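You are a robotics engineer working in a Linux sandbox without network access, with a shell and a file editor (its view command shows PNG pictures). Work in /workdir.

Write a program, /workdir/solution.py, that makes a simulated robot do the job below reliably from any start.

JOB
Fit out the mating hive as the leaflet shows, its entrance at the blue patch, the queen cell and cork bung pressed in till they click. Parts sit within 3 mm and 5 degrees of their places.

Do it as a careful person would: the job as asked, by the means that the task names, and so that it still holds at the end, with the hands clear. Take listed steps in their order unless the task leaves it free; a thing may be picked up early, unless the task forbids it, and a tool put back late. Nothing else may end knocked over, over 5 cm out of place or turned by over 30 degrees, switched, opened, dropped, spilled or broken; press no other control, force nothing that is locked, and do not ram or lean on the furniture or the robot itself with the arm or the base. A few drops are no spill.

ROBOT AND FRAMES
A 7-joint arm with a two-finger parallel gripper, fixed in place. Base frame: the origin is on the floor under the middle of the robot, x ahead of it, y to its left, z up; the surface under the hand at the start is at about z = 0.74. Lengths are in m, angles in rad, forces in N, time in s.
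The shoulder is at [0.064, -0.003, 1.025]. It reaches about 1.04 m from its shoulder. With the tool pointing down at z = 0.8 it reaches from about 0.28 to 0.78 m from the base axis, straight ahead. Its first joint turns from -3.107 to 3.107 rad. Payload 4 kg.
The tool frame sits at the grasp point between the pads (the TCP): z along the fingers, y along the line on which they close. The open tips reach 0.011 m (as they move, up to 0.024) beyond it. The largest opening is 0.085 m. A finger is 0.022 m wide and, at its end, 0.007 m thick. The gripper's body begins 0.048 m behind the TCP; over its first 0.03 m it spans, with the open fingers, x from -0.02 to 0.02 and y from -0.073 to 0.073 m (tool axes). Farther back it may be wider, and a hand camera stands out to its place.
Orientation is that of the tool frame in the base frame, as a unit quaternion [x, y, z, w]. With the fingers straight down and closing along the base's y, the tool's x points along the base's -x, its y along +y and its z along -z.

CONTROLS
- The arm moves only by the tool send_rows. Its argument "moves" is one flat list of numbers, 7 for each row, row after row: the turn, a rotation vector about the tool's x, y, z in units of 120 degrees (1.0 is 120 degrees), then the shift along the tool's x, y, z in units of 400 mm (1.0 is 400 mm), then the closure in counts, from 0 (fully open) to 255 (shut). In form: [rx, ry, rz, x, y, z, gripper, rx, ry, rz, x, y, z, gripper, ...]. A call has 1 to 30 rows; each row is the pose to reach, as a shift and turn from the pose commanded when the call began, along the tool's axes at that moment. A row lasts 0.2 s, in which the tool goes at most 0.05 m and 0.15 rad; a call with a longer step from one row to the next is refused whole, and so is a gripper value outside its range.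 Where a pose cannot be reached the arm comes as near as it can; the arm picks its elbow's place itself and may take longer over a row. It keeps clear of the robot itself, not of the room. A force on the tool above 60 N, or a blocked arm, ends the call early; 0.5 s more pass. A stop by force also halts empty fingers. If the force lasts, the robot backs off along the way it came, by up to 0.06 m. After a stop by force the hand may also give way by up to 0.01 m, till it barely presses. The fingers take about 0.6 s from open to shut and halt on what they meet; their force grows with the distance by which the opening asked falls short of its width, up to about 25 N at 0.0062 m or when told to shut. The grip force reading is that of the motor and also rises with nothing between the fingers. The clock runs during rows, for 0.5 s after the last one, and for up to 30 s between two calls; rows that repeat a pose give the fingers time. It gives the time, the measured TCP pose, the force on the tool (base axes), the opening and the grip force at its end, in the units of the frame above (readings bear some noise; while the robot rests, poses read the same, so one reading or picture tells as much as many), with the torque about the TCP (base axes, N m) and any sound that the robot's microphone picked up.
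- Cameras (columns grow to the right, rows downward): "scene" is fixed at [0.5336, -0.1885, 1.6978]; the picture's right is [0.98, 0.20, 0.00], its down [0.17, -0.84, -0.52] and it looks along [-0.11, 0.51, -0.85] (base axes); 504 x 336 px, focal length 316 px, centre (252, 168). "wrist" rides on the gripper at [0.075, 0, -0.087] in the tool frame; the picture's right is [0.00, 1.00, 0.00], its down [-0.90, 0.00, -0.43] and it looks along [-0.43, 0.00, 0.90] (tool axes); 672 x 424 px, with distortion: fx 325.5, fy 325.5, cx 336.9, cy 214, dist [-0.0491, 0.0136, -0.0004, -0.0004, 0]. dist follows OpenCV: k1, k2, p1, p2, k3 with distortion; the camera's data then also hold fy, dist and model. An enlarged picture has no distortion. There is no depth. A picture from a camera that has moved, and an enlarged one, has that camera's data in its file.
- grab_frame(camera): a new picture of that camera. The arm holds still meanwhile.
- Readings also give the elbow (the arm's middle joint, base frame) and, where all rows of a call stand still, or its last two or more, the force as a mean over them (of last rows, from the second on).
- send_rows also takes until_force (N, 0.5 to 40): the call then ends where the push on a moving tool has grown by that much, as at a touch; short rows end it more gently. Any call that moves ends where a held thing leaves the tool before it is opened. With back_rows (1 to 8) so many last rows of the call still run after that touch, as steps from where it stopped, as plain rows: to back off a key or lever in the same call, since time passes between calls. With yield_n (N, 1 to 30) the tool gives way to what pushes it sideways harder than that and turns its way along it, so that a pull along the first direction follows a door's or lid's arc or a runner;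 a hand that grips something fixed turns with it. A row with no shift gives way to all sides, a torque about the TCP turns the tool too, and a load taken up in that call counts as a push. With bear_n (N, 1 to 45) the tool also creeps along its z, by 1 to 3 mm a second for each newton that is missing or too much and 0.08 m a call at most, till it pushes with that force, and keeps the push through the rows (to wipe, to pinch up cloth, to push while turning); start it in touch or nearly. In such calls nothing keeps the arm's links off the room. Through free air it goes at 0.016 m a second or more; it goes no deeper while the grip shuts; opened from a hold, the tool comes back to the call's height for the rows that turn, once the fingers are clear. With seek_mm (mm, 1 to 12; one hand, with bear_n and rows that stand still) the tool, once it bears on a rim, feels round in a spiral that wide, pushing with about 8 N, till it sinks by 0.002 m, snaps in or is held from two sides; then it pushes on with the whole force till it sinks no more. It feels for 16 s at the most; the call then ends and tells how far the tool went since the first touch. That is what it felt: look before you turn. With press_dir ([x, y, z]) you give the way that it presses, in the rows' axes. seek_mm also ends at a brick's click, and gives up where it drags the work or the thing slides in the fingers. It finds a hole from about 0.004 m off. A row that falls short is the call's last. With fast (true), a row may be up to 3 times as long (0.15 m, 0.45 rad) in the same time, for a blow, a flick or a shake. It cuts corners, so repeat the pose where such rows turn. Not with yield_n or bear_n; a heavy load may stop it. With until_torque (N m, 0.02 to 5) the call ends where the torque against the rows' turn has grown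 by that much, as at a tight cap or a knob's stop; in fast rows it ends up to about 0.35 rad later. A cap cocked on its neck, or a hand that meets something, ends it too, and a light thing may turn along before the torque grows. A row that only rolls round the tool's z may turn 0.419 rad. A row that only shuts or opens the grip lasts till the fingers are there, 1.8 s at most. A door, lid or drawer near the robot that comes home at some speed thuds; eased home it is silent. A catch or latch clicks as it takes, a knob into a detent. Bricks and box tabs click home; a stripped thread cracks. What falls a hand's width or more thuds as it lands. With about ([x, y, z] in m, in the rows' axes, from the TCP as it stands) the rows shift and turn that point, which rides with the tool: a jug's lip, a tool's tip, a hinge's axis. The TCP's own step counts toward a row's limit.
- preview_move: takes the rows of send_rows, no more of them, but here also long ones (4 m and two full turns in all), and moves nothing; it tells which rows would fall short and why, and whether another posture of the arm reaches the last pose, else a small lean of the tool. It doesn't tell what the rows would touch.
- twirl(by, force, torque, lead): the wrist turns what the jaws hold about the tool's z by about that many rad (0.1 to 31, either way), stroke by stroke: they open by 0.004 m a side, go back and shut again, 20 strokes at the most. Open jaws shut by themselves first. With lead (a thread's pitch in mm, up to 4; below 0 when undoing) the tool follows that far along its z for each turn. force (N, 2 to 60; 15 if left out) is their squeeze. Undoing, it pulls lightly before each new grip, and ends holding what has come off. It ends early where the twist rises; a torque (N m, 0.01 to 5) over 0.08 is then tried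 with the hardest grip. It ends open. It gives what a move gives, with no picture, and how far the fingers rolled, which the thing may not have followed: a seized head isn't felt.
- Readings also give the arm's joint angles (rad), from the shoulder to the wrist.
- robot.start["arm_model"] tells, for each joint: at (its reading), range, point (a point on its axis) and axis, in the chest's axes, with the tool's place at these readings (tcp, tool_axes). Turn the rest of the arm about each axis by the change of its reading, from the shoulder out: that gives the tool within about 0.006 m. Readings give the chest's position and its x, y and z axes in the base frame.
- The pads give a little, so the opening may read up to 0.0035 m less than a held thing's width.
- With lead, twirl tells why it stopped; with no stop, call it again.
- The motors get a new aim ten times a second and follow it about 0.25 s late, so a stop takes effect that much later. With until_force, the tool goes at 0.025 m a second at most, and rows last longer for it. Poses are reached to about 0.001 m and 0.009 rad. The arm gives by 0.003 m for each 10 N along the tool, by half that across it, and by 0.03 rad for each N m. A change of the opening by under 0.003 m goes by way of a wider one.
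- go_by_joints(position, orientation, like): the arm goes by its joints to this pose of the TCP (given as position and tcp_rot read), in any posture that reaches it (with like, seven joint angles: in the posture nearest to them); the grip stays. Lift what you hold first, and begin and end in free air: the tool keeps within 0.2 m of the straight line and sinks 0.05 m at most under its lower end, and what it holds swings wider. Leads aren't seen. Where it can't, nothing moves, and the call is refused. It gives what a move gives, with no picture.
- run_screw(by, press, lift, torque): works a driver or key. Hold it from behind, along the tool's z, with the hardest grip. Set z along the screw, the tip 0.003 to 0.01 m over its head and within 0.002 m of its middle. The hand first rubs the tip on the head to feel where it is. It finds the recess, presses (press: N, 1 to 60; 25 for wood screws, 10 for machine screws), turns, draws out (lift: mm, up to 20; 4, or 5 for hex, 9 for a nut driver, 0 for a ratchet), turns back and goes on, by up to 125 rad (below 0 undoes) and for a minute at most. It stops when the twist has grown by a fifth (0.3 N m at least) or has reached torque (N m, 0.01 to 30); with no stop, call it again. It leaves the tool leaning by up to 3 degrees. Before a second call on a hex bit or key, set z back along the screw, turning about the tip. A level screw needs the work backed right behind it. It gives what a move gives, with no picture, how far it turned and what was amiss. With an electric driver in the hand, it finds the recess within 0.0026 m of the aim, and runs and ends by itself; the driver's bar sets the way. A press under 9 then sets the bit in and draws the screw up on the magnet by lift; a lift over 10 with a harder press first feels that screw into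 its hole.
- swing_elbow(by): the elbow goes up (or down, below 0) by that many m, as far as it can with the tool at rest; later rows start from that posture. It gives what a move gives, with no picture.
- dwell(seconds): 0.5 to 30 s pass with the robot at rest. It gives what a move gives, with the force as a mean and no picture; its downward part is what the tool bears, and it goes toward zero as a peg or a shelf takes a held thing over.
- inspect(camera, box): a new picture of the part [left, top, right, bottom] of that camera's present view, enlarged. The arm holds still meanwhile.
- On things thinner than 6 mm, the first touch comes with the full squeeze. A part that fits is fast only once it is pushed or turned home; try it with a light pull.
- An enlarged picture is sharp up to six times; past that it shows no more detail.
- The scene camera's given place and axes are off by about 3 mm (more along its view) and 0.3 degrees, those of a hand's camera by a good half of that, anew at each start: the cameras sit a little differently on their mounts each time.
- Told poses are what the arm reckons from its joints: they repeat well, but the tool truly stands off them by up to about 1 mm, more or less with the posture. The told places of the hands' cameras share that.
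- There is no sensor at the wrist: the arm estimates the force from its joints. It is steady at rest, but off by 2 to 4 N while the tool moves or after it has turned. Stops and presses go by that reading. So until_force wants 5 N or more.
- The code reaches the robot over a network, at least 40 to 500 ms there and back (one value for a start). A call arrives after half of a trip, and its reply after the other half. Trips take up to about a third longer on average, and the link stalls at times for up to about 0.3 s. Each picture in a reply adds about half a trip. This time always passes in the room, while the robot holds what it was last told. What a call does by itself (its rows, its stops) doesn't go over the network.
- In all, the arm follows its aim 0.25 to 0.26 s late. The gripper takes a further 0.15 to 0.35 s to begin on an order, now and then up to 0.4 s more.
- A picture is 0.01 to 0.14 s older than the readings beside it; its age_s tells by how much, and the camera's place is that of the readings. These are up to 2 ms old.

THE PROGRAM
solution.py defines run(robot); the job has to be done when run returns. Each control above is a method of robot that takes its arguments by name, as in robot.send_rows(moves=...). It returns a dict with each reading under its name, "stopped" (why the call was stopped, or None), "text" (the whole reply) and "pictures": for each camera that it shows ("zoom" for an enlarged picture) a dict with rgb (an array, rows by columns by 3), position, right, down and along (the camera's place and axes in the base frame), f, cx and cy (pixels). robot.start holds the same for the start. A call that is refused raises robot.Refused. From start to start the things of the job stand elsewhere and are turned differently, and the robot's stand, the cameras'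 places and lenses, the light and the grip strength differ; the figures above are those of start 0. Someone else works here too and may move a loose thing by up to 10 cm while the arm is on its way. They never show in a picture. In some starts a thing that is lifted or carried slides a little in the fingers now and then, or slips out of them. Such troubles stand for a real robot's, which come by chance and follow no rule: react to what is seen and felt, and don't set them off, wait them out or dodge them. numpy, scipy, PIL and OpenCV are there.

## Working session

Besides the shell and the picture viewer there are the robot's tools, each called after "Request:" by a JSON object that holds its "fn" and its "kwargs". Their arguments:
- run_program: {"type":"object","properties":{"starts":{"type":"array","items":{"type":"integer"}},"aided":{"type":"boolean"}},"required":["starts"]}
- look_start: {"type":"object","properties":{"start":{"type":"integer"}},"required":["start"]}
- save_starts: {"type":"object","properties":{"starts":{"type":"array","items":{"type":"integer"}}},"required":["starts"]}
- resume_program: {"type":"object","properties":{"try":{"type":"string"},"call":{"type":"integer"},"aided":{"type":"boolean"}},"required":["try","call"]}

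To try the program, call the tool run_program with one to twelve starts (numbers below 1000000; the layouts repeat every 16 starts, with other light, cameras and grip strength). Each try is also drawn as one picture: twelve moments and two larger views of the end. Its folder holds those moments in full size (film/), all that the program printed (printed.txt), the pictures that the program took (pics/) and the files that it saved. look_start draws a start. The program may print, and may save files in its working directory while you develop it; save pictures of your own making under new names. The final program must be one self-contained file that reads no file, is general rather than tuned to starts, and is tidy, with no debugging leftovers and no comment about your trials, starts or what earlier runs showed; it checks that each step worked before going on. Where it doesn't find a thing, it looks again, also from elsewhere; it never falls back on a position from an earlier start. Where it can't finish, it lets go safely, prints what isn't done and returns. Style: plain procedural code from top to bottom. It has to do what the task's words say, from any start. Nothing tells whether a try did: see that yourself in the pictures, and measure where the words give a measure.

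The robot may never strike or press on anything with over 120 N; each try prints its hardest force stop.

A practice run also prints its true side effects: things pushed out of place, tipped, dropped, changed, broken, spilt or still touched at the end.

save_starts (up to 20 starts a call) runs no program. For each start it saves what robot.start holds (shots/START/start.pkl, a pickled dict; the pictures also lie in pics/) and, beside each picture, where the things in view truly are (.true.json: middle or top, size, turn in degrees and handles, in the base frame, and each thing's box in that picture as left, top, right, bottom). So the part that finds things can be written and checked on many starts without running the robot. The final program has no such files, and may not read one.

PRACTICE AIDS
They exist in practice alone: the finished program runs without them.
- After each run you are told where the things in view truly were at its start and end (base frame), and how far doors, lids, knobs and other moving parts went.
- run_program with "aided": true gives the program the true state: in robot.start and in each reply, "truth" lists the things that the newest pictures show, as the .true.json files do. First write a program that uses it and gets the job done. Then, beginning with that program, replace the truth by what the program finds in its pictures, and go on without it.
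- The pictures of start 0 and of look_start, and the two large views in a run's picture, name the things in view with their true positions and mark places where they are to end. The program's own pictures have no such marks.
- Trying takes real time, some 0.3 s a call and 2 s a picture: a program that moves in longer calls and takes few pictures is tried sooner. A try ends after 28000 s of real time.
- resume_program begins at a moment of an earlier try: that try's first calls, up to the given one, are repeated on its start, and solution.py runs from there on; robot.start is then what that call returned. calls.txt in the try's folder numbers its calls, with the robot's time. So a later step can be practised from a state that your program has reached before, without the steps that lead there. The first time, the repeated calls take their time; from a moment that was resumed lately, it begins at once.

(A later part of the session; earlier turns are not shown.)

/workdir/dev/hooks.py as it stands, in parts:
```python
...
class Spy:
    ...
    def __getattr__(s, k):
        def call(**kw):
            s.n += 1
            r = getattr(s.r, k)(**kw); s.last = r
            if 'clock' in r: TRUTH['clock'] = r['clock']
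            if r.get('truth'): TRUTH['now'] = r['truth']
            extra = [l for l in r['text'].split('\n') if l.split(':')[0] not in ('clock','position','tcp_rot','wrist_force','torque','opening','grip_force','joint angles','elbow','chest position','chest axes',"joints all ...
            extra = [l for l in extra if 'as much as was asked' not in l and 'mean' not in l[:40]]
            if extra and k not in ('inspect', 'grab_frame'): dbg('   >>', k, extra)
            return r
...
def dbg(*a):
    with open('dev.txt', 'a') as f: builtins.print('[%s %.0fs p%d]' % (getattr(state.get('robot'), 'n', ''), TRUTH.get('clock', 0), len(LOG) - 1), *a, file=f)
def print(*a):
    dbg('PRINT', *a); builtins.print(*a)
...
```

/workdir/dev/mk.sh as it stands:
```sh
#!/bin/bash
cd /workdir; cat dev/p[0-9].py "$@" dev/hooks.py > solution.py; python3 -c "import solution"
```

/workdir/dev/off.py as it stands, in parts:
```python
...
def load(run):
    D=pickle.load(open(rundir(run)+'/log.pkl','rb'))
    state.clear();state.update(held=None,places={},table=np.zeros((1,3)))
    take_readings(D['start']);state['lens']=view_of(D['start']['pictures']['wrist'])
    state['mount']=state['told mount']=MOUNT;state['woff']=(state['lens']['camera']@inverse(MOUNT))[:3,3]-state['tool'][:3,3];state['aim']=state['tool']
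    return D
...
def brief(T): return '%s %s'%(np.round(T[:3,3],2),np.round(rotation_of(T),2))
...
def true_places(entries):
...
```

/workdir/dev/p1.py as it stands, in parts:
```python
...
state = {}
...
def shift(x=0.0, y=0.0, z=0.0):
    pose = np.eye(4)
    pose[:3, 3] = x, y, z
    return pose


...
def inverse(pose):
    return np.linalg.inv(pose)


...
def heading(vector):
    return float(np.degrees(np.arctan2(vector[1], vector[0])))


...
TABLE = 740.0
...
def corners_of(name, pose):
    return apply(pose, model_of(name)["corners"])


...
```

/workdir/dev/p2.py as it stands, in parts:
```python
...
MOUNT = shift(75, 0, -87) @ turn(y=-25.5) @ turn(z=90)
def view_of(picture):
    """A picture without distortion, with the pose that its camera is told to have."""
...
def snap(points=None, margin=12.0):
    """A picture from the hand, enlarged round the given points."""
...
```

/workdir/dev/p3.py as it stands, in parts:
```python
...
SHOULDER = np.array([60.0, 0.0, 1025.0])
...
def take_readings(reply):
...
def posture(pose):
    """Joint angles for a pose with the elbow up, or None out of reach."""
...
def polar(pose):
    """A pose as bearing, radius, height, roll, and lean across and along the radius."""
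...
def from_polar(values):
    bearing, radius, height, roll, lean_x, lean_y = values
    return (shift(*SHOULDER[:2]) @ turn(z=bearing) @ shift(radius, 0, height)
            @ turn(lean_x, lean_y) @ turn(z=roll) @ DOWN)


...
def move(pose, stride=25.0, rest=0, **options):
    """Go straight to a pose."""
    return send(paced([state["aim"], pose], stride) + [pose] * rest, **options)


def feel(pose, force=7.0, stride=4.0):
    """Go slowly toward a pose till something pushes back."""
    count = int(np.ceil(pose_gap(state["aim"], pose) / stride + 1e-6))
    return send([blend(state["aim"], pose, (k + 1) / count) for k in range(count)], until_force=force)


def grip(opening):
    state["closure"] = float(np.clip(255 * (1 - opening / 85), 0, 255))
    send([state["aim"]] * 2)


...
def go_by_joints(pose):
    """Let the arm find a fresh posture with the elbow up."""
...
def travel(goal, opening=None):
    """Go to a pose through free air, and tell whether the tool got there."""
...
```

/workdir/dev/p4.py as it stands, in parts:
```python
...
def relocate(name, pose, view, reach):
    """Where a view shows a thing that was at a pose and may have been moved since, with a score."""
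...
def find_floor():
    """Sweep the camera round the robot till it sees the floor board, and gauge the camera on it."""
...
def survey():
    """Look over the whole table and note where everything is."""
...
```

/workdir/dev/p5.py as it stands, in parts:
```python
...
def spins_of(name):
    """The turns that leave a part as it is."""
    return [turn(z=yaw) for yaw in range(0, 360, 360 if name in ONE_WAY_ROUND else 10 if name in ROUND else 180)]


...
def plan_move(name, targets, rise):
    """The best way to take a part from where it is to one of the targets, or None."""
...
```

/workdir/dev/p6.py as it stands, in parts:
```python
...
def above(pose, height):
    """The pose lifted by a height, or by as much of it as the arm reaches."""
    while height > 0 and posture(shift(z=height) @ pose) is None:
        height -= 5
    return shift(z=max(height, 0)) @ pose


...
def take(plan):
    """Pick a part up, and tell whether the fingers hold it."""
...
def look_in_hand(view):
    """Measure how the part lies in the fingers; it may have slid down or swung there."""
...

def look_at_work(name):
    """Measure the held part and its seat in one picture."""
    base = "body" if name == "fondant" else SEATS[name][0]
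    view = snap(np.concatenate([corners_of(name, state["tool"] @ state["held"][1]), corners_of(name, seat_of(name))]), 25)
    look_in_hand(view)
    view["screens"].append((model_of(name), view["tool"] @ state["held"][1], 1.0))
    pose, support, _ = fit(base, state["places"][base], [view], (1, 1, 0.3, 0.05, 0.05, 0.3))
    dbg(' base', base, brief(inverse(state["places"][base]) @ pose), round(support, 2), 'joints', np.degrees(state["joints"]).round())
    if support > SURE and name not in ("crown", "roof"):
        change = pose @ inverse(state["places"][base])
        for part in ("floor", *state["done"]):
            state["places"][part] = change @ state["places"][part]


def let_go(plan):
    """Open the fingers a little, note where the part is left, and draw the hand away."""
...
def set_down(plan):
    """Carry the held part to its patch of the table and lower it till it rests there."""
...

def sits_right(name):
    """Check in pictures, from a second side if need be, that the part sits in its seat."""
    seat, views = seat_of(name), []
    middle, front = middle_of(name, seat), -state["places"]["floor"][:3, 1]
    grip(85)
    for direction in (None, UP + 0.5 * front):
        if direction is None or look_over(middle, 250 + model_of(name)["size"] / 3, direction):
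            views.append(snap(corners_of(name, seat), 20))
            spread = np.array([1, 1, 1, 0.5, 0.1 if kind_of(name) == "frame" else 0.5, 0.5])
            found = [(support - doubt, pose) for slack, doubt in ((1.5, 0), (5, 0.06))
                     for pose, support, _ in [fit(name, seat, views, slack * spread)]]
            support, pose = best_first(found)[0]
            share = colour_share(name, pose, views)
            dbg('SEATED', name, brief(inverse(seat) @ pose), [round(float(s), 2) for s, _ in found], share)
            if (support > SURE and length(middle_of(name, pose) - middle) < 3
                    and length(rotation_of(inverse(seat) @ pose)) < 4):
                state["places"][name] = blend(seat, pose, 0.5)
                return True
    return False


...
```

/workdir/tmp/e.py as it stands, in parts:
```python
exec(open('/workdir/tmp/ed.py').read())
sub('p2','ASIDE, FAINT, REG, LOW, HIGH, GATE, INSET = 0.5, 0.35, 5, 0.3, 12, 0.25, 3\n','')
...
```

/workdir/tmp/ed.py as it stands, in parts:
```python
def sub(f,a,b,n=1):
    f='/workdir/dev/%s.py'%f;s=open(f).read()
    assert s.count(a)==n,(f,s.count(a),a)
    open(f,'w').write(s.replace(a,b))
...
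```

```bash
cd /workdir && ls runs | tr '\n' ' '; echo; grep -H "LOST\|left the tool" runs/01[2-8]*/dev.txt | grep -v "^runs/018.*XX" | cut -c1-260 | head -60; cat tmp/ed.py tmp/log.sh; cat dev/off.py
```

```text
002_start1 003_start0 004_start0 005_start2 006_start2 007_start15 008_start2 008_start4 009_start16 009_start17 009_start18 009_start19 009_start20 009_start21 009_start22 009_start23 010_start24 010_start25 010_start26 010_start27 010_start28 010_start29 010_start30 010_start31 011_start27 012_start27 013_start22 013_start27 014_start32 014_start34 015_start33 015_start35 015_start36 015_start37 015_start38 015_start39 015_start42 015_start47 016_start49 016_start51 016_start52 016_start53 016_start54 016_start55 016_start58 016_start63 017_start13 018_start64 018_start65 018_start66 018_start67 018_start68 018_start69 018_start70 018_start71 018_start72 018_start73 018_start74 018_start77 
runs/012_start27/dev.txt:[291 484s p54]    >> send_rows ['stopped in row 14: the held thing left the tool; the commanded pose is now the measured one']
runs/014_start32/dev.txt:[144 268s p34]    >> send_rows ['stopped in row 14: the held thing left the tool; the commanded pose is now the measured one']
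runs/014_start32/dev.txt:[569 1018s p95]    >> send_rows ['heard: thud', 'stopped in row 15: the held thing left the tool; the commanded pose is now the measured one']
runs/014_start32/dev.txt:[569 1018s p95] LOST roof [277.2 586.7 908.1] [ -0.73   0.29 134.71] hive [-186.6  -44.4  137.7] [ -1.    -0.04 179.89] from [-194.4 -126.2  168.5] [-0.01  0.61 -0.41]
runs/018_start73/dev.txt:[154 266s p31]    >> send_rows ['stopped in row 8: the held thing left the tool; the commanded pose is now the measured one']
runs/018_start73/dev.txt:[154 266s p31]  lifted stopped in row 8: the held thing left the tool; the commanded pose is now the measured one 0.0 [ 0.  -0.4  0. ]
runs/018_start73/dev.txt:[270 438s p58]    >> send_rows ['stopped in row 8: the held thing left the tool; the commanded pose is now the measured one']
runs/018_start73/dev.txt:[270 438s p58]  lifted stopped in row 8: the held thing left the tool; the commanded pose is now the measured one 0.0 [ 0.3 -0.2  1.3]
def sub(f,a,b,n=1):
    f='/workdir/dev/%s.py'%f;s=open(f).read()
    assert s.count(a)==n,(f,s.count(a),a)
    open(f,'w').write(s.replace(a,b))
def func(f,name,new):
    import re
    f='/workdir/dev/%s.py'%f;s=open(f).read()
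    m=re.search(r'^def %s\(.*?\n\n\n'%name,s,re.S|re.M);assert m,name
    open(f,'w').write(s[:m.start()]+(new.strip('\n')+'\n\n\n' if new.strip() else '')+s[m.end():])
#!/bin/bash
# log.sh RUN [regex]: compact dev log
sed 's/np.float64//g; s/stopped in row .*changed by/touch/' /workdir/runs/$1/dev.txt | grep -v -e " down None" -e " shut " -e "lifted None" | grep -E "${2:-.}" | cut -c1-${W:-170}
"""offline helpers"""
import sys,pickle,numpy as np,cv2,time,os,glob
os.chdir('/workdir')
np.set_printoptions(suppress=True,precision=2,linewidth=200)
for _f in sorted(glob.glob('dev/p[0-9].py')): exec(compile(open(_f).read(),_f,'exec'))
TN={'hive body':'body','floor grille':'grille','feeder tub':'tub','comb frame':'frame','fondant block':'fondant','entrance gate':'gate','crown board':'crown','hive roof':'roof','queen excluder':'excluder','queen cell':'cell','cork bung':'bung','leaflet':'leaflet'}
def rundir(run):
    if isinstance(run,int): return sorted(glob.glob('runs/%03d_*'%run))[0]
    return run if run.startswith('runs') else 'runs/'+run
def load(run):
    D=pickle.load(open(rundir(run)+'/log.pkl','rb'))
    state.clear();state.update(held=None,places={},table=np.zeros((1,3)))
    take_readings(D['start']);state['lens']=view_of(D['start']['pictures']['wrist'])
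    state['mount']=state['told mount']=MOUNT;state['woff']=(state['lens']['camera']@inverse(MOUNT))[:3,3]-state['tool'][:3,3];state['aim']=state['tool']
    return D
def V(e,mount=None):
    if e['picture']['rgb'] is None: e['picture']['rgb']=cv2.imdecode(e['picture']['jpg'],1)
    v=view_of(e['picture']);v['tool']=e['tool'] if 'new' in e else shift(*-state['woff'])@v['camera']@inverse(MOUNT);v['camera']=v['tool']@(e['mount'] if mount is None else mount)
    v['screens']=[(hand_model(e['opening'])['fingers'],v['tool'],1.0)];v['raw']=e['picture']['rgb'];return v
def brief(T): return '%s %s'%(np.round(T[:3,3],2),np.round(rotation_of(T),2))
def bright(im,g=.75): return ((np.clip(im,0,255)/255.)**g*255).astype(np.uint8)
def dots(im,px,col=(0,255,255),r=10,k=1):
    for q in px:
        q=(q+.5)*k-.5
        if abs(q).max()<5000: cv2.circle(im,(int(q[0]*16),int(q[1]*16)),r,col,-1,cv2.LINE_AA,4)
    return im
def draw(v,items,k=1,screens=None):
    im=bright(v.get('raw',v['rgb']))
    if k!=1: im=cv2.resize(im,None,fx=k,fy=k,interpolation=cv2.INTER_CUBIC)
    im=np.ascontiguousarray(im)
    cols=[(0,255,255),(255,0,255),(0,255,0),(255,0,0),(80,80,255)]
    for i,(n,p) in enumerate(items):
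        dots(im,project(v,visible_dots(n,p,v,screens_for(n) if screens is None else screens)[0])[0],cols[i%5],k=k)
    return im
def mont(ims,n):
    w=max(i.shape[1] for i in ims);h=max(i.shape[0] for i in ims)
    W=np.zeros((h*((len(ims)+n-1)//n),w*n,3),np.uint8)
    for k,i in enumerate(ims): W[h*(k//n):h*(k//n)+i.shape[0],w*(k%n):w*(k%n)+i.shape[1]]=i
    return W
def save(im,n='tmp/a.png'): cv2.imwrite(n,np.ascontiguousarray(im[...,::-1]))
def label(im,t,y=14): 
    im=np.ascontiguousarray(im);cv2.putText(im,t,(4,y),0,.5,(0,0,0),3);cv2.putText(im,t,(4,y),0,.5,(255,255,0),1);return im
SURV=sorted(glob.glob('runs/009_*'))+sorted(glob.glob('runs/010_*'))
def rect(v,T,z,xr,yr,s=4,axis=2,step=10,g=.7):
    xs=np.arange(xr[0],xr[1],1/s);ys=np.arange(yr[1],yr[0],-1/s);X,Y=np.meshgrid(xs,ys)
    L=[X,Y];L.insert(axis,X*0+z)
    q=project(v,apply(T,np.stack(L,-1)))[0].astype(np.float32)
    im=bright(cv2.remap(v['raw'],q[...,0],q[...,1],cv2.INTER_CUBIC),g)
    for x in range(int(np.ceil(xr[0]/step))*step,xr[1],step):
        cv2.putText(im,str(x),(int((x-xr[0])*s)-10,10),0,.35,(0,255,255))
        for y in range(int(np.ceil(yr[0]/step))*step,yr[1],step):
            cv2.circle(im,(int((x-xr[0])*s),int((yr[1]-y)*s)),1,(0,255,255),-1)
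            cv2.putText(im,str(y),(0,int((yr[1]-y)*s)+3),0,.35,(0,255,255))
    return im
def true_pose(t):
    k=TN[t['name']];c=np.array(t['centre'])*1000
    if k=='body': return shift(*c)@turn(z=t['yaw'])@shift(0,5,-50)
    return shift(*c)@turn(z=t['yaw'])@turn(y=t.get('tilt',0) if k=='cell' else 0)@shift(0,0,-MODELS[k]['middle'][2])
def true_places(entries):
    T={};fr={}
    for e in entries:
        for t in e['truth'] or []:
            if t['name'] not in TN: continue
            if TN[t['name']]=='frame': fr[round(t['centre'][1]*100)]=true_pose(t)
            else: T[TN[t['name']]]=true_pose(t)
    for i,k in enumerate(sorted(fr,reverse=True)): T['frame %d'%(i+1)]=fr[k]
    return T
def edge_report(name,obs,edges,reach=2.0,axes=None):
    """obs = [(view,pose,screens)]; for each edge: 3D offset (model frame) of the strongest image edge"""
    for a,b in np.array(edges,float).reshape(-1,2,3):
        P0,W0=dotted([(a,b)],max(1.0,length(b-a)/20));A=[];r=[]
        for v,T,scr in obs:
            P=apply(T,P0);W=W0@T[:3,:3].T;eye=v['camera'][:3,3]
            q,d=project(v,P);ok=in_frame(v,q,8)&~hidden(eye,P,[(model_of(name),T,-.4)]+v['screens']+scr)
            if ok.sum()<3: continue
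            P,W,q,d=P[ok],W[ok],q[ok],d[ok];t=unit(project(v,P+.1*W)[0]-q);n=t[:,::-1]*[1,-1]
            sc=v['focal']/d.mean();Lp=max(reach*sc,2.5);s=np.arange(-Lp-1,Lp+1.01,.25)
            pr=sum(sample(v['rgb'],q[:,None]+n[:,None]*s[None,:,None]+t[:,None]*k) for k in(-3,-1.5,0,1.5,3))/5
            G=length(pr[:,6:]-pr[:,:-6]).mean(0);s=s[3:-3];j=G.argmax()
            if j in(0,len(s)-1) or G[j]<3: continue
            w=np.maximum(G-.7*G[j],0)*(abs(s-s[j])<2);o=(w*s).sum()/w.sum()
            J=np.array([((project(v,P+.1*T[:3,k])[0]-q)*n).sum(1).mean()*10 for k in range(3)])
            A.append(J/sc);r.append(o/sc)
        if not A: print(a,b,'unseen');continue
        A=np.array(A);r=np.array(r);w=np.ones(len(r))
        if axes is not None: A=A*axes
        for _ in range(8):
            x=np.linalg.solve(A.T@(A*w[:,None])+.01*np.eye(3),A.T@(w*r));w=1/(1+((A@x-r)/.25)**2)
        print(a,b,'n',len(r),'offset',x,'res %.2f'%np.median(abs(A@x-r)))
```

```bash
cd /workdir && grep -n -B2 -A6 "UNWIND" runs/018_start67/dev.txt | cut -c1-260 | head -70; grep -n "go_by" runs/018_start67/calls.txt | cut -c1-300 | head
```

```text
132-[404 654s p87] confirm cell [(np.float64(0.67), '[235.5 577.8 778.1] [162.1  -78.18   0.06]'), (np.float64(0.4), '[235.4 578.1 740. ] [-0.02 -0.   51.57]')]
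133-[404 654s p87]   wide roof 0.7 1.0
134:[406 660s p87] UNWIND [ 101.   18.   44.   73.  167.  -93. -152.]
135-[412 669s p88]  seen cell [-0.4  0.2 -0.2] [0.01 0.06 0.01] 0.66 joints [ 70.  50.  18. 123.  45. -58. -19.]
136-[415 673s p88]  down None [-0.9 -0.4 -0. ] [-0.21 -0.16  0.08] [ 1.9 -0.5 -0.4]
137-[416 675s p88]  shut 13.2 39.9 [-0.5 -0.2 -0.2] [-0.21 -0.16  0.08] [ 1.6 -0.4 -1.2]
138-[417 677s p88]  lifted None 13.2 [-1.   1.9  0.8]
139-[418 683s p88]    >> send_rows ['heard: thud']
140-[418 683s p88] INDUCED 18 28
141:[421 688s p88] UNWIND [  67.   23.   65.   74.  160.  -96. -104.]
142-[425 694s p88]    >> swing_elbow ['out of reach, approached as far as the arm can: row 1']
143-[425 694s p88]   elbow [ 43.  10.  45.  99. 157. -74. -89.] [ 0.1 -0.2  0.2] [-0.1   0.07  0.12]
144-[440 707s p93] DROPPED cell 89 at [ 221. -227.   92.] rests [ 169. -276.  -21.] tilt 68 yaw -146
145:[441 710s p93] UNWIND [  50.   18.   41.   73.  168.  -93. -107.]
146-[445 718s p93]    >> swing_elbow ['out of reach, approached as far as the arm can: row 1']
147-[445 718s p93]   elbow [110.  34.  99. 128. 142. -52. -35.] [ 0.1  1.3 -0.4] [-0.31  0.19  0.02]
148:[448 723s p94] UNWIND [  80.   36.   94.   74.  143. -105.  -42.]
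149-[453 746s p95] USAGE 254 MB 70 s cpu
2:2 10.3 s go_by_joints
446:446 738.5 s go_by_joints
```

```bash
cd /workdir && grep -n "joints\|UNWIND\|elbow\|PLAN\|DROPPED" runs/018_start67/dev.txt | sed 's/np.float64//g' | cut -c1-200 | tail -32; sed -n '395,412p' runs/018_start67/calls.txt | cut -c1-200; grep -c UNWIND runs/01[68]*/dev.txt; python3 - <<'E'
import pickle
D=pickle.load(open('/workdir/runs/018_start67/log.pkl','rb'))
for j in D['start']['arm_model']['joints'] if 'joints' in D['start']['arm_model'] else [D['start']['arm_model']]: print(j)
print(D['start']['text'])
E
```

```text
59:[190 319s p43] PLAN tub {'pose': '[-0.   0.  99.9] [127.28 127.28   0.  ]', 'width': 50, 'cost': (63.454985289911555), 'name': 'tub', 'source': '[446.2 208.8 740.1] [ -0.05  -0.06 -48.06]', 'target
63:[198 334s p45]  seen tub [ 2.5 -1.9 -0.2] [-0.17 -0.18 -5.39] 0.3 joints [ 37.  30.  13. 104.  -8.  47.  21.]
65:[205 343s p47] PLAN tub {'pose': '[-0.   0.  99.9] [127.28 127.28   0.  ]', 'width': 50, 'cost': (63.37609991330293), 'name': 'tub', 'source': '[448.2 203.4 740.2] [ -0.09  -0.06 -53.52]', 'target'
69:[213 354s p49]  seen tub [ 0.1  0.1 -0.1] [-0.06 -0.02 -0.01] 0.71 joints [ 37.  30.  14. 104.  -9.  47.  18.]
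74:[221 367s p50]  base body [-0.1 -0.4  0.3] [0.02 0.02 0.05] 0.63 joints [48. 46. 12. 49. -9. 87.  6.]
82:[250 410s p55]  seen fondant [-0.   0.4  0. ] [ 0.15 -0.03  0.13] 0.57 joints [ 54.  32.  11. 102.  -8.  47. -11.]
87:[274 439s p60] DROPPED fondant 56 at [ 78. -53. 158.] rests [ 76. -54. 139.] tilt 11 yaw -6
88:[280 454s p61]    >> swing_elbow ['out of reach, approached as far as the arm can: row 1']
89:[280 454s p61]   elbow [ 53.  25.  30.  67. -22.  85. -86.] [-0.7 -0.3 -0.1] [-0.02 -0.   -0.33]
91:[283 455s p62] PLAN frame 1 {'pose': '[-0.   0.  92.4] [127.28 127.28   0.  ]', 'width': 18, 'cost': (32.408387529063035), 'name': 'frame 1', 'source': '[579.2 346.1 748.1] [  0.03   0.07 -44.95]',
98:[291 471s p64]  seen frame 1 [0.2 0.8 0.3] [-0.02  0.03 -0.12] 0.77 joints [ 39.  52.  11.  59. -10.  70.  17.]
103:[300 488s p65]  base body [-0.2  0.5 -0. ] [-0.    0.01 -0.08] 0.55 joints [ 63.  51.   6.  51.  -5.  78. -13.]
111:[320 515s p68]  seen frame 2 [0.2 0.5 0.4] [-0.07  0.03 -0.19] 0.74 joints [32. 53.  6. 56. -5. 71. 18.]
117:[344 546s p73] DROPPED frame 2 69 at [   4. -199.  158.] rests [ 104. -201.  -10.] tilt 86 yaw 85
118:[351 562s p74]    >> swing_elbow ['out of reach, approached as far as the arm can: row 1']
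119:[351 562s p74]   elbow [ 52.  11.  29. 114. -19.  52. -78.] [-0.3 -0.4  0.2] [-0.1   0.17 -0.06]
121:[361 576s p77]  seen crown [ 0.6  0.2 -0.3] [-0.13  0.09  0.13] 0.85 joints [12. 49.  9. 79. -8. 53. 51.]
126:[385 608s p82] DROPPED crown 78 at [ 10.   0. 202.] rests [ 31.   7. 143.] tilt 58 yaw 13
127:[391 623s p83]    >> swing_elbow ['out of reach, approached as far as the arm can: row 1']
128:[391 623s p83]   elbow [ 47.  34.  26.  39. -25. 102. -91.] [-0.4 -0.   0.1] [-0.05 -0.04 -0.07]
129:[396 644s p84]    >> swing_elbow ['out of reach, approached as far as the arm can: row 1']
130:[396 644s p84]   elbow [ 52.  37.  -7. 122.  48. -38. -15.] [ 0.7 -0.5  0.2] [ 0.14  0.07 -0.1 ]
134:[406 660s p87] UNWIND [ 101.   18.   44.   73.  167.  -93. -152.]
135:[412 669s p88]  seen cell [-0.4  0.2 -0.2] [0.01 0.06 0.01] 0.66 joints [ 70.  50.  18. 123.  45. -58. -19.]
141:[421 688s p88] UNWIND [  67.   23.   65.   74.  160.  -96. -104.]
142:[425 694s p88]    >> swing_elbow ['out of reach, approached as far as the arm can: row 1']
143:[425 694s p88]   elbow [ 43.  10.  45.  99. 157. -74. -89.] [ 0.1 -0.2  0.2] [-0.1   0.07  0.12]
144:[440 707s p93] DROPPED cell 89 at [ 221. -227.   92.] rests [ 169. -276.  -21.] tilt 68 yaw -146
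145:[441 710s p93] UNWIND [  50.   18.   41.   73.  168.  -93. -107.]
146:[445 718s p93]    >> swing_elbow ['out of reach, approached as far as the arm can: row 1']
147:[445 718s p93]   elbow [110.  34.  99. 128. 142. -52. -35.] [ 0.1  1.3 -0.4] [-0.31  0.19  0.02]
148:[448 723s p94] UNWIND [  80.   36.   94.   74.  143. -105.  -42.]
395 638.7 s send_rows
396 643.8 s swing_elbow
397 644.9 s dwell
398 645.0 s inspect
399 649.6 s send_rows
400 650.7 s dwell
401 650.8 s inspect
402 653.2 s send_rows
403 654.3 s dwell
404 654.4 s inspect
405 656.7 s send_rows
406 660.0 s send_rows
407 663.3 s send_rows
408 666.4 s send_rows
409 667.6 s send_rows
410 668.7 s dwell
411 668.8 s inspect
412 670.2 s send_rows
runs/016_start49/dev.txt:0
runs/016_start51/dev.txt:0
runs/016_start52/dev.txt:0
runs/016_start53/dev.txt:0
runs/016_start54/dev.txt:0
runs/016_start55/dev.txt:0
runs/016_start58/dev.txt:0
runs/016_start63/dev.txt:0
runs/018_start64/dev.txt:0
runs/018_start65/dev.txt:0
runs/018_start66/dev.txt:0
runs/018_start67/dev.txt:4
runs/018_start68/dev.txt:0
runs/018_start69/dev.txt:0
runs/018_start70/dev.txt:0
runs/018_start71/dev.txt:5
runs/018_start72/dev.txt:0
runs/018_start73/dev.txt:0
runs/018_start74/dev.txt:0
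runs/018_start77/dev.txt:0
{'at': [0.1583, 0.2337, 0.47333, 1.58511, -0.10804, 1.34809, -2.81399], 'range': [[-3.05433, 3.05433], [-2.19911, 2.19911], [-3.05433, 3.05433], [0.03491, 2.53073], [-3.05433, 3.05433], [-2.04204, 2.04204], [-3.05433, 3.05433]], 'point': [[0.06, 0.0, -0.1284], [0.0608, -0.0053, 0.0], [0.11, -0.0039, 0.2047], [0.16, 0.0098, 0.4086], [0.3544, -0.0496, 0.3621], [0.4523, -0.0827, 0.3388], [0.4524, -0.0827, 0.1713]], 'axis': [[0.0, 0.0, 1.0], [-0.1577, 0.9875, 0.0], [-0.2287, -0.0365, -0.9728], [0.2976, 0.9488, -0.1056], [-0.9235, 0.3142, 0.2201], [0.322, 0.9468, -0.0004], [-0.0006, 0.0006, 1.0]], 'slides': [False, False, False, False, False, False, False], 'tcp': [0.4525, -0.0828, 0.0293], 'tool_axes': [[-1.0, 0.0002, -0.0006], [0.0002, 1.0, -0.0006], [0.0006, -0.0006, -1.0]]}
clock: 0.0
position: [0.4525, -0.0828, 1.0541]
tcp_rot: [0.0, 1.0, 0.0, 0.0]
wrist_force: [0.0, 0.0, 0.0]
torque: [0.0, 0.0, 0.0]
opening: 0.0853
grip_force: 0.1
joint angles: [0.159, 0.234, 0.473, 1.585, -0.108, 1.347, -2.813]
elbow: [0.1601, 0.0099, 1.433]
chest position: [-0.0001, 0.0, 1.0248]
chest axes: [[1.0, -0.0002, 0.0], [0.0002, 1.0, 0.0], [0.0, 0.0, 1.0]]
```

```bash
cd /workdir && mkdir -p bak/c018 && cp dev/p?.py dev/hooks.py bak/c018/ && python3 - <<'E'
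exec(open('/workdir/tmp/ed.py').read())
sub('hooks',"""            r = getattr(s.r, k)(**kw); s.last = r
""","""            try: r = getattr(s.r, k)(**kw); s.last = r
            except s.Refused as e:
                s.n -= 1; dbg('REFUSED', k, e); raise
""")
E
cat > dev/e10.py <<'E'
def run(robot):
    state.clear()
    state.update({"robot": robot, "held": None, "mount": MOUNT, "lag": np.zeros(3), "done": [], "set aside": [],
                  "places": {"robot": shift(*SHOULDER[:2], TABLE)}, "table": np.zeros((1, 3))})
    take_readings(robot.start)
    state.update(aim=state["tool"], closure=0)
    b = polar(state["aim"])[0]
    print(np.degrees(state["joints"]).round(), polar(state["aim"]))
    for r, h, lean in ((430, 1130, 0), (430, 1250, 0), (500, 1200, 0), (350, 1200, 0), (500, 1250, -30), (550, 1300, -50), (600, 1350, -70), (600, 1400, -90)):
        pose = from_polar((b, r, h, 0, 0, lean))
        if posture(pose) is None: print(r, h, lean, 'no posture'); continue
        try:
            rep = robot.go_by_joints(position=(pose[:3, 3] / 1000).tolist(), like=np.radians(posture(pose)).tolist(), orientation=Rotation.from_matrix(pose[:3, :3]).as_quat().tolist())
            print(r, h, lean, 'ok', np.degrees(rep['joint angles']).round(), posture(pose).round())
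            break
        except robot.Refused as e: print(r, h, lean, e)
E
dev/mk.sh dev/e10.py
```

```text
(no output)
```

Request:
{"fn": "resume_program", "kwargs": {"try": "018_start67", "call": 406, "aided": true}}

```text
start 67: the program ran to its end; ended at 681 s after 1 calls; force stops 0; side effects: none; picture: runs/019_start67/film.png
truly, at the start (base frame, m): hive body middle [0.241, 0.764, 0.79], turned -46.0 degrees; floor grille middle [0.226, 0.416, 0.748], turned -49.0 degrees; feeder tub middle [0.446, 0.209, 0.786], turned -48.0 degrees; comb frame middle [0.58, 0.346, 0.788], turned -45.0 degrees; fondant block middle [0.369, 0.329, 0.78], turned -62.0 degrees; comb frame middle [0.608, 0.318, 0.788], turned -45.0 degrees; comb frame middle [0.636, 0.29, 0.788], turned -45.0 degrees; comb frame middle [0.665, 0.261, 0.788], turned -45.0 degrees; entrance gate middle [0.269, 0.332, 0.771], turned -45.0 degrees; comb frame middle [0.693, 0.233, 0.788], turned -45.0 degrees; crown board middle [0.615, 0.072, 0.753], turned -38.0 degrees; hive roof middle [0.07, 0.641, 0.769], turned -41.0 degrees; queen excluder middle [0.726, 0.2, 0.796], turned -45.0 degrees; queen cell middle [0.235, 0.579, 0.759], turned -128.0 degrees; cork bung middle [0.453, 0.65, 0.75], turned 95.0 degrees
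truly, at the end (base frame, m): hive body middle [0.439, 0.481, 0.82], turned -45.0 degrees; floor grille middle [0.226, 0.416, 0.748], turned -49.0 degrees; feeder tub middle [0.508, 0.42, 0.816], turned -44.0 degrees; comb frame middle [0.371, 0.555, 0.828], turned -45.0 degrees; fondant block middle [0.458, 0.394, 0.909], turned -51.0 degrees; comb frame middle [0.374, 0.268, 0.76], turned 40.0 degrees; comb frame middle [0.636, 0.29, 0.788], turned -45.0 degrees; comb frame middle [0.665, 0.261, 0.788], turned -45.0 degrees; entrance gate middle [0.269, 0.332, 0.771], turned -45.0 degrees; comb frame middle [0.693, 0.233, 0.788], turned -45.0 degrees; crown board middle [0.469, 0.467, 0.913], turned -32.0 degrees; hive roof middle [0.07, 0.641, 0.769], turned -41.0 degrees; queen excluder middle [0.434, 0.282, 0.761], turned -135.0 degrees; queen cell middle [0.235, 0.579, 0.759], turned -128.0 degrees; cork bung middle [0.324, 0.377, 0.75], turned 135.0 degrees
[ 101.   18.   44.   73.  167.  -93. -152.] [  71.41  430.26 1131.3    16.      0.1    -0.31]
430 1130 0 ok [70. 16. -3. 72.  1. 92. -1.] [71. 16.  0. 72.  0. 92. -0.]
```

Request:
{"fn": "resume_program", "kwargs": {"try": "018_start67", "call": 421, "aided": true}}

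```text
start 67: the program ran to its end; ended at 703 s after 2 calls; force stops 0; side effects: none; picture: runs/020_start67/film.png
truly, at the start (base frame, m): hive body middle [0.241, 0.764, 0.79], turned -46.0 degrees; floor grille middle [0.226, 0.416, 0.748], turned -49.0 degrees; feeder tub middle [0.446, 0.209, 0.786], turned -48.0 degrees; comb frame middle [0.58, 0.346, 0.788], turned -45.0 degrees; fondant block middle [0.369, 0.329, 0.78], turned -62.0 degrees; comb frame middle [0.608, 0.318, 0.788], turned -45.0 degrees; comb frame middle [0.636, 0.29, 0.788], turned -45.0 degrees; comb frame middle [0.665, 0.261, 0.788], turned -45.0 degrees; entrance gate middle [0.269, 0.332, 0.771], turned -45.0 degrees; comb frame middle [0.693, 0.233, 0.788], turned -45.0 degrees; crown board middle [0.615, 0.072, 0.753], turned -38.0 degrees; hive roof middle [0.07, 0.641, 0.769], turned -41.0 degrees; queen excluder middle [0.726, 0.2, 0.796], turned -45.0 degrees; queen cell middle [0.235, 0.579, 0.759], turned -128.0 degrees; cork bung middle [0.453, 0.65, 0.75], turned 95.0 degrees
truly, at the end (base frame, m): hive body middle [0.439, 0.481, 0.82], turned -45.0 degrees; floor grille middle [0.226, 0.416, 0.748], turned -49.0 degrees; feeder tub middle [0.508, 0.42, 0.816], turned -44.0 degrees; comb frame middle [0.371, 0.555, 0.828], turned -45.0 degrees; fondant block middle [0.458, 0.394, 0.909], turned -51.0 degrees; comb frame middle [0.373, 0.268, 0.76], turned 39.0 degrees; comb frame middle [0.636, 0.29, 0.788], turned -45.0 degrees; comb frame middle [0.665, 0.261, 0.788], turned -45.0 degrees; entrance gate middle [0.269, 0.332, 0.771], turned -45.0 degrees; comb frame middle [0.693, 0.233, 0.788], turned -45.0 degrees; crown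 board middle [0.469, 0.467, 0.913], turned -32.0 degrees; hive roof middle [0.07, 0.641, 0.769], turned -41.0 degrees; queen excluder middle [0.434, 0.282, 0.761], turned -135.0 degrees; queen cell middle [0.38, 0.181, 0.752], turned 149.0 degrees; cork bung middle [0.324, 0.377, 0.75], turned 135.0 degrees
[ 59.  10.  66.  87. 155. -88. -90.] [  17.83  391.2  1131.9    66.03   14.12   -6.78]
430 1130 0 it found no way there; nothing moved
430 1250 0 no posture
500 1200 0 ok [ 17.  30.  -1.  38.   0. 112.   0.] [ 18.  30.   0.  38.   0. 112.  -0.]
```

```bash
cd /workdir && cat tmp/final.py tmp/stats.py | head -60; for s in 65 68 70; do tmp/log.sh 018_start$s | grep -A9 "PLAN tub\|PLAN fondant" | cut -c1-150 | grep -v wide; done | head -70
```

```text
"""final.py RUNS: last true place of each part against its seat (hive frame)"""
exec(open('/workdir/dev/off.py').read())
for run in sys.argv[1:]:
    D=load(run);L=D['log'];first=true_places(L[:24])
    h=first['frame 3'].copy();h=h@turn(z=180*(h[:3,0]@D['places']['floor'][:3,0]<0))@shift(-275,0,22)
    P={'floor':h};out=run[4:]+': '
    for n,(b,p,_) in SEATS.items():
        P[n]=P[b]@p;m=middle_of(n,P[n]);c=None
        for e in L[::-1]:
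            ts=[t for t in e['truth'] or [] if TN.get(t['name'])==kind_of(n)]
            if kind_of(n)=='frame': ts=[t for t in ts if length(np.array(t['centre'])*1000-m)<16]
            if ts: c=ts[0];break
        if c is None: out+=' %s ?'%n;continue
        d=(np.array(c['centre'])*1000-m)@h[:3,:3];y=(c['yaw']-heading(h[:3,0])+90)%180-90
        if length(d)>1.8 or c['tilt']>2 or n not in ROUND and abs(y)>2: out+=' %s%s y%.0f t%d'%(n,d.round(1),y,c['tilt'])
    print(out)
import sys,re,glob,collections,numpy as np
np.set_printoptions(suppress=True,precision=1,linewidth=200)
S=collections.defaultdict(list);I=collections.defaultdict(list)
num=lambda s:[float(x) for x in re.findall(r'-?\d+\.\d*',s)]
for pat in sys.argv[1:]:
  for f in sorted(glob.glob('/workdir/runs/%s*/dev.txt'%pat)):
    cur=None;first=False
    for l in open(f):
        l=l.replace('np.float64','')
        m=re.search(r"PLAN (\w+)",l)
        if m: cur=m[1];first=True
        if ' inserted' in l and first:
            first=False;v=num(' '.join(re.findall(r'\[([^\]]*)\]',l)[1:3]));I[cur].append(v)
        if 'felt round' in l: I[cur+'*'].append(1)
        if 'SEATED' in l:
            g=re.findall(r'\[([^\]]*)\]',l);v=num(' '.join(g[1:3]));s=max(num(g[3]))
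            if s>0: S[cur].append(v+[s])
for k in S:
    a=np.array(S[k]);b=np.array(I[k])
    print('%-8s n%d felt%d stop'%(k,len(b),len(I[k+'*'])),np.median(b[:,:3],0),'seated med',np.median(a[:,:3],0),'max',abs(a[:,:6]).max(0),'score min %.2f med %.2f'%(a[:,6].min(),np.median(a[:,6])))
[183 294s p38] PLAN tub {'pose': '[-0.   0.  99.9] [127.28 127.28   0.  ]', 'width': 50, 'cost': (63.440452931170256), 'name': 'tub', 'source': '[469.
[194 310s p41] confirm bung [((0.75), '[402.9 322.9 740.1] [ 0.    0.   90.19]'), ((0.55), '[402.4 323.2 760. ] [166.34  68.79   0.  ]')]
[194 310s p41] PLAN tub {'pose': '[-0.   0.  99.9] [127.28 127.28   0.  ]', 'width': 50, 'cost': (63.440452931170256), 'name': 'tub', 'source': '[469.
[202 321s p43]  seen tub [ 0.3 -0.2 -0.2] [-0.07  0.    0.04] 0.76 joints [ 36.  32.  16. 101. -11.  49.  21.]
[210 334s p44]  in hand tub [ 0.1  0.3 -0.3] [-0.13 -0.09 -0.02] 0.72 5
[210 334s p44]  base body [-0.  -0.1  0. ] [ 0.01 -0.01  0.05] 0.69 joints [ 43.  46.  13.  48. -10.  87.  11.]
[217 346s p44]  inserted None 21 [  0.5   0.4 -21.2] [-0.01 -0.19  0.3 ] [ 0.4  1.1 -0.7] False
[224 353s p45] SEATED tub [-4.2  3.3  1. ] [ 0.81 -0.06 -3.03] [0.26, 0.63] (0.7894736842105263, (0.855))
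--
[234 369s p48] PLAN tub None
[234 369s p48] FAILED tub
[234 369s p48] USAGE 255 MB 57 s cpu
[190 331s p40] PLAN tub {'pose': '[-0.   0.  99.9] [127.28 127.28   0.  ]', 'width': 50, 'cost': (63.53601791147559), 'name': 'tub', 'source': '[435.2
[198 344s p42]  seen tub [ 0.5 -0.   0.4] [-0.17  0.03  0.01] 0.76 joints [ 36.  28.  12. 107.  -8.  45.  21.]
[206 357s p43]  in hand tub [-0.6 -0.9 -0.5] [-0.25  0.29  0.05] 0.74 5
[206 357s p43]  base body [0.2 0.  0. ] [ 0.03  0.   -0.04] 0.75 joints [43. 46. 11. 47. -8. 87. 10.]
[213 370s p43]  inserted None 20 [  0.1   0.3 -20.6] [0.14 0.16 0.06] [-0.1 -0.3  0.8] False
[220 378s p44] SEATED tub [ 0.7 -2.5 -0.2] [-0.13 -0.05  0.21] [0.74, 0.68] (0.6720430107526881, (0.93))
--
[221 378s p44] PLAN fondant {'pose': '[-0.  0. 89.] [127.28 127.28   0.  ]', 'width': 36, 'cost': (78.29654502062948), 'name': 'fondant', 'source': '[
[229 391s p46]  seen fondant [0.1 0.2 0.4] [-0.04  0.06  0.04] 0.71 joints [ 45.  27.  11. 111.  -8.  42.  14.]
[237 404s p47]  in hand fondant [0.3 0.4 0.4] [-0.07 -0.29  0.05] 0.65 5
[237 404s p47]  base body [0.1 0.1 0.1] [0.01 0.   0.08] 0.72 joints [43. 46. 11. 50. -8. 84. 11.]
[244 416s p47]  inserted None 32 [ -0.3  -0.1 -31.9] [-0.39  0.04  0.15] [-0.4  0.  -4.4] False
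[251 425s p48] SEATED fondant [-1.5 -0.9 -0.3] [ 0.55 -0.26 -0.61] [0.38, 0.35] (0.8090452261306532, (0.995))
[253 432s p48]    >> swing_elbow ['out of reach, approached as far as the arm can: row 1']
--
[264 444s p52] PLAN fondant None
[264 444s p52] FAILED fondant
[264 444s p52] USAGE 258 MB 54 s cpu
[179 340s p37] PLAN tub {'pose': '[-0.   0.  99.9] [127.28 127.28   0.  ]', 'width': 50, 'cost': (63.26977258922966), 'name': 'tub', 'source': '[366.7
[187 354s p39]  seen tub [ 0.   0.3 -0.2] [-0.28 -0.01 -0.03] 0.79 joints [ 39.  28.  -5. 107.   3.  45.  -1.]
[195 369s p40]  in hand tub [-0.3 -0.4 -0.5] [-0.02  0.17 -0.02] 0.75 5
[195 369s p40]  base body [0.1 0.1 0.2] [-0.03  0.01  0.  ] 0.7 joints [46. 46. -5. 49.  4. 86. -5.]
[202 383s p40]  inserted None 21 [  0.4   0.3 -21.2] [ 0.06 -0.08  0.24] [ 1.6  0.4 -1.2] False
[209 392s p41] SEATED tub [-0.1  0.1  0. ] [-0.31  0.08  0.61] [0.74, 0.68] (0.770949720670391, (0.895))
--
[210 392s p41] PLAN fondant {'pose': '[-0.  0. 89.] [127.28 127.28   0.  ]', 'width': 36, 'cost': (75.45971108630525), 'name': 'fondant', 'source': '[
[218 406s p43]  seen fondant [-0.1  0.3 -0.1] [-0.17 -0.02 -0.01] 0.69 joints [ 49.  31.  -4. 104.   3.  45. -17.]
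[226 420s p44]  in hand fondant [ 0.2 -0.1  0. ] [-0.05 -0.2   0.  ] 0.68 5
[226 420s p44]  base body [ 0.2 -0.1  0.3] [-0.04  0.01 -0.05] 0.72 joints [46. 46. -5. 50.  4. 85. -4.]
[233 434s p44]  inserted None 26 [  0.9  -0.5 -25.5] [-0.13 -0.18 -0.04] [-0.4  0.7 -3.7] False
[240 444s p45] SEATED fondant [ 1.2  2.9 -1.1] [-0.43  0.28  0.24] [0.43, 0.37] (0.8702702702702703, (0.925))
[242 452s p45]    >> swing_elbow ['out of reach, approached as far as the arm can: row 1']
```

```bash
cd /workdir && export OMP_NUM_THREADS=1 OPENBLAS_NUM_THREADS=1 && python3 - <<'E'
exec(open('/workdir/dev/off.py').read())
D=load('018_start70')
for t in D['start']['truth'][:3]: print(t)
print([t['name'] for t in D['start']['truth']])
for run in sorted(glob.glob('runs/01[4568]_*')):
    D=load(run);L=D['log'];first=true_places(L[:24])
    if 'frame 3' not in first: continue
    out=run[5:]
    for n in ('tub','fondant'):
        hov=[i for i,e in enumerate(L) if e['held'] and e['held'][0]==n and e['by']=='look_at_work']
        if not hov or hov[-1]+1>=len(L) or L[hov[-1]+1]['by']!='sits_right': continue
        i=hov[-1];out+='  '+n
        for e in L[i:i+2]:
            T=true_places(L[:L.index(e)+1] if 0 else [x for x in L[:i+2] if x['n']<=e['n']])
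            h=T['body']
            for m in ([n] if e is L[i] or n=='tub' else [n,'tub']):
                d=inverse(h)@T[m];out+=' %s y%.1f'%((d[:2,3]-(91.3,0)).round(1),(heading(d[:3,0])+90)%180-90)
    print(out)
E
```

```text
{'name': 'hive body', 'centre': [0.218, 0.747, 0.79], 'size': [0.26, 0.146, 0.1], 'yaw': -42.0, 'tilt': 0, 'foot_top_z': [0.74, 0.84]}
{'name': 'floor grille', 'centre': [0.156, 0.445, 0.748], 'size': [0.1, 0.07, 0.017], 'yaw': 49.0, 'tilt': 0, 'foot_top_z': [0.74, 0.757]}
{'name': 'feeder tub', 'centre': [0.368, 0.283, 0.786], 'size': [0.05, 0.106, 0.092], 'yaw': -45.0, 'tilt': 0, 'foot_top_z': [0.74, 0.832]}
['hive body', 'floor grille', 'feeder tub', 'comb frame', 'fondant block', 'comb frame', 'comb frame', 'comb frame', 'entrance gate', 'comb frame', 'crown board', 'hive roof', 'queen excluder', 'queen cell', 'cork bung']
014_start32  tub [-1.5 12.7] y0.0 [-0.8 -0.8] y0.0  fondant [-0.1 -0.1] y0.0 [-0.8 -3.6] y1.0 [-0.8 -0.8] y0.0
014_start34  tub [0.7 0. ] y0.0 [-0.3  0. ] y0.0  fondant [0.7 0. ] y0.0 [-1.3  0. ] y0.0 [-0.3  0. ] y0.0Traceback (most recent call last):
  File "<stdin>", line 6, in <module>
  File "<string>", line 11, in load
FileNotFoundError: [Errno 2] No such file or directory: 'runs/015_start33/log.pkl'
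```

```bash
cd /workdir && cat > dev/e11.py <<'E'
TN={'hive body':'body','floor grille':'grille','feeder tub':'tub','comb frame':'frame','fondant block':'fondant','entrance gate':'gate','crown board':'crown','hive roof':'roof','queen excluder':'excluder','queen cell':'cell','cork bung':'bung'}
def run(robot):
    state.clear()
    state.update({"robot": robot, "held": None, "mount": MOUNT, "lag": np.zeros(3), "done": [], "set aside": [], "failures": [],
                  "places": {"robot": shift(*SHOULDER[:2], TABLE)}, "table": np.zeros((1, 3))})
    take_readings(robot.start)
    rng = np.random.default_rng(int(robot.start["pictures"]["wrist"]["rgb"].sum()))
    state.update(aim=state["tool"], closure=0, lens=view_of(robot.start["pictures"]["wrist"]))
    move(shift(z=max(0, 1100 - state["aim"][2, 3])) @ state["aim"], 45)
    go_by_joints(from_polar((polar(state["aim"])[0], 430, 1130, 0, 0, 0)))
    find_floor(); survey()
    places = state["places"]
    for name, heights in (("tub", (20, 14)), ("fondant", (26, 20))):
        home = places[name]
        trials = [(h, s) for h in heights for s in (3.2, 4.5, 12)]
        for k in rng.permutation(len(trials)):
            h, spare = trials[k]
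            seat = places["floor"] @ shift(91.3)
            plan = plan_move(name, [seat @ spin for spin in spins_of(name)], 45)
            if not plan or not take(plan): continue
            if not travel(shift(z=h + 15) @ plan["target"] @ inverse(state["held"][1])): return
            look_in_hand(snap(corners_of(name, state["tool"] @ state["held"][1]), 25))
            feel(shift(z=h) @ plan["target"] @ inverse(state["held"][1]))
            before = state["tool"] @ state["held"][1]
            state["held"] = None
            grip(plan["width"] + spare)
            grip(85); move(above(state["aim"], 50))
            score, places[name] = relocate(name, plan["target"], snap(corners_of(name, plan["target"]), 20), 30)
            dbg("DROP", name, h, spare, brief(inverse(before) @ places[name]), round(score, 2))
        plan = plan_move(name, [home @ spin for spin in spins_of(name)], 45)
        if plan and take(plan) and set_down(plan): let_go(plan)
        else: return
E
dev/mk.sh dev/e11.py; export OMP_NUM_THREADS=1 OPENBLAS_NUM_THREADS=1 && python3 - <<'E'
exec(open('/workdir/dev/off.py').read())
for run in sorted(glob.glob('runs/01[4568]_*')):
    if not os.path.exists(run+'/log.pkl'): continue
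    D=load(run);L=D['log'];first=true_places(L[:24])
    if 'frame 3' not in first: continue
    out=run[5:]
    for n in ('tub','fondant'):
        hov=[i for i,e in enumerate(L) if e['held'] and e['held'][0]==n and e['by']=='look_at_work']
        if not hov or hov[-1]+1>=len(L) or L[hov[-1]+1]['by']!='sits_right': continue
        i=hov[-1];out+='  '+n
        for j in (i,i+1):
            T=true_places(L[:j+1])
            h=T['body']
            for m in ([n] if j==i or n=='tub' else [n,'tub']):
                d=inverse(h)@T[m];out+=' %s y%.0f'%((d[:2,3]-(91.3,0)).round(1),(heading(d[:3,0])+90)%180-90)
    if len(out)>12: print(out)
E
```

```text
014_start32  tub [-1.5 12.7] y0 [-0.8 -0.8] y0  fondant [-0.1 -0.1] y0 [-0.8 -3.6] y1 [-0.8 -0.8] y0
014_start34  tub [0.7 0. ] y0 [-0.3  0. ] y0  fondant [0.7 0. ] y0 [-1.3  0. ] y0 [-0.3  0. ] y0
016_start51  tub [-0.8  0.7] y0 [-1.5 -0.1] y0  fondant [-0.1 -0.1] y0 [-1.5  1.4] y0 [-2.2  0.7] y0
016_start52  tub [-0.8 -0.8] y0 [-0.1 -1.5] y1  fondant [-0.8 -0.8] y0 [-0.8 -0.8] y0 [-0.8 -0.8] y1
016_start53  tub [0.7 0. ] y0 [-1.3  1. ] y0  fondant [-0.3  1. ] y1 [-1.3  1. ] y0 [-1.3  1. ] y0
016_start54  tub [-0.1 -0.1] y0 [-0.1  1.4] y0  fondant [-0.1 -0.1] y0 [-0.1  1.4] y1 [-0.1  1.4] y0
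016_start63  tub [-0.1 -1.5] y0 [ 0.6 -0.8] y0  fondant [ 0.6 -0.8] y0 [-0.8  0.7] y-2 [-0.8 -0.8] y0
018_start64  tub [-1.5 -0.1] y0 [0.6 0.7] y0
018_start65  tub [-0.8 -0.8] y0 [-4.3  1.4] y-3
018_start67  tub [-0.1 -0.1] y0 [-0.1 -0.1] y1
018_start68  tub [-2.2 -0.8] y0 [ 0.6 -2.2] y0  fondant [-0.8 -2.2] y0 [ 0.6 -2.2] y-1 [ 0.6 -2.2] y0
018_start69  tub [-1.3  0. ] y0 [0.7 0. ] y1
018_start70  tub [-0.8 -0.8] y0 [-0.1 -0.1] y1  fondant [-0.8 -0.8] y0 [-1.5  2.8] y1 [-0.1 -0.1] y1
018_start77  tub [-0.8 -0.8] y0 [0.6 0.7] y-1  fondant [-0.1 -0.1] y0 [ 1.3 -0.1] y-1 [0.6 0.7] y-1
```

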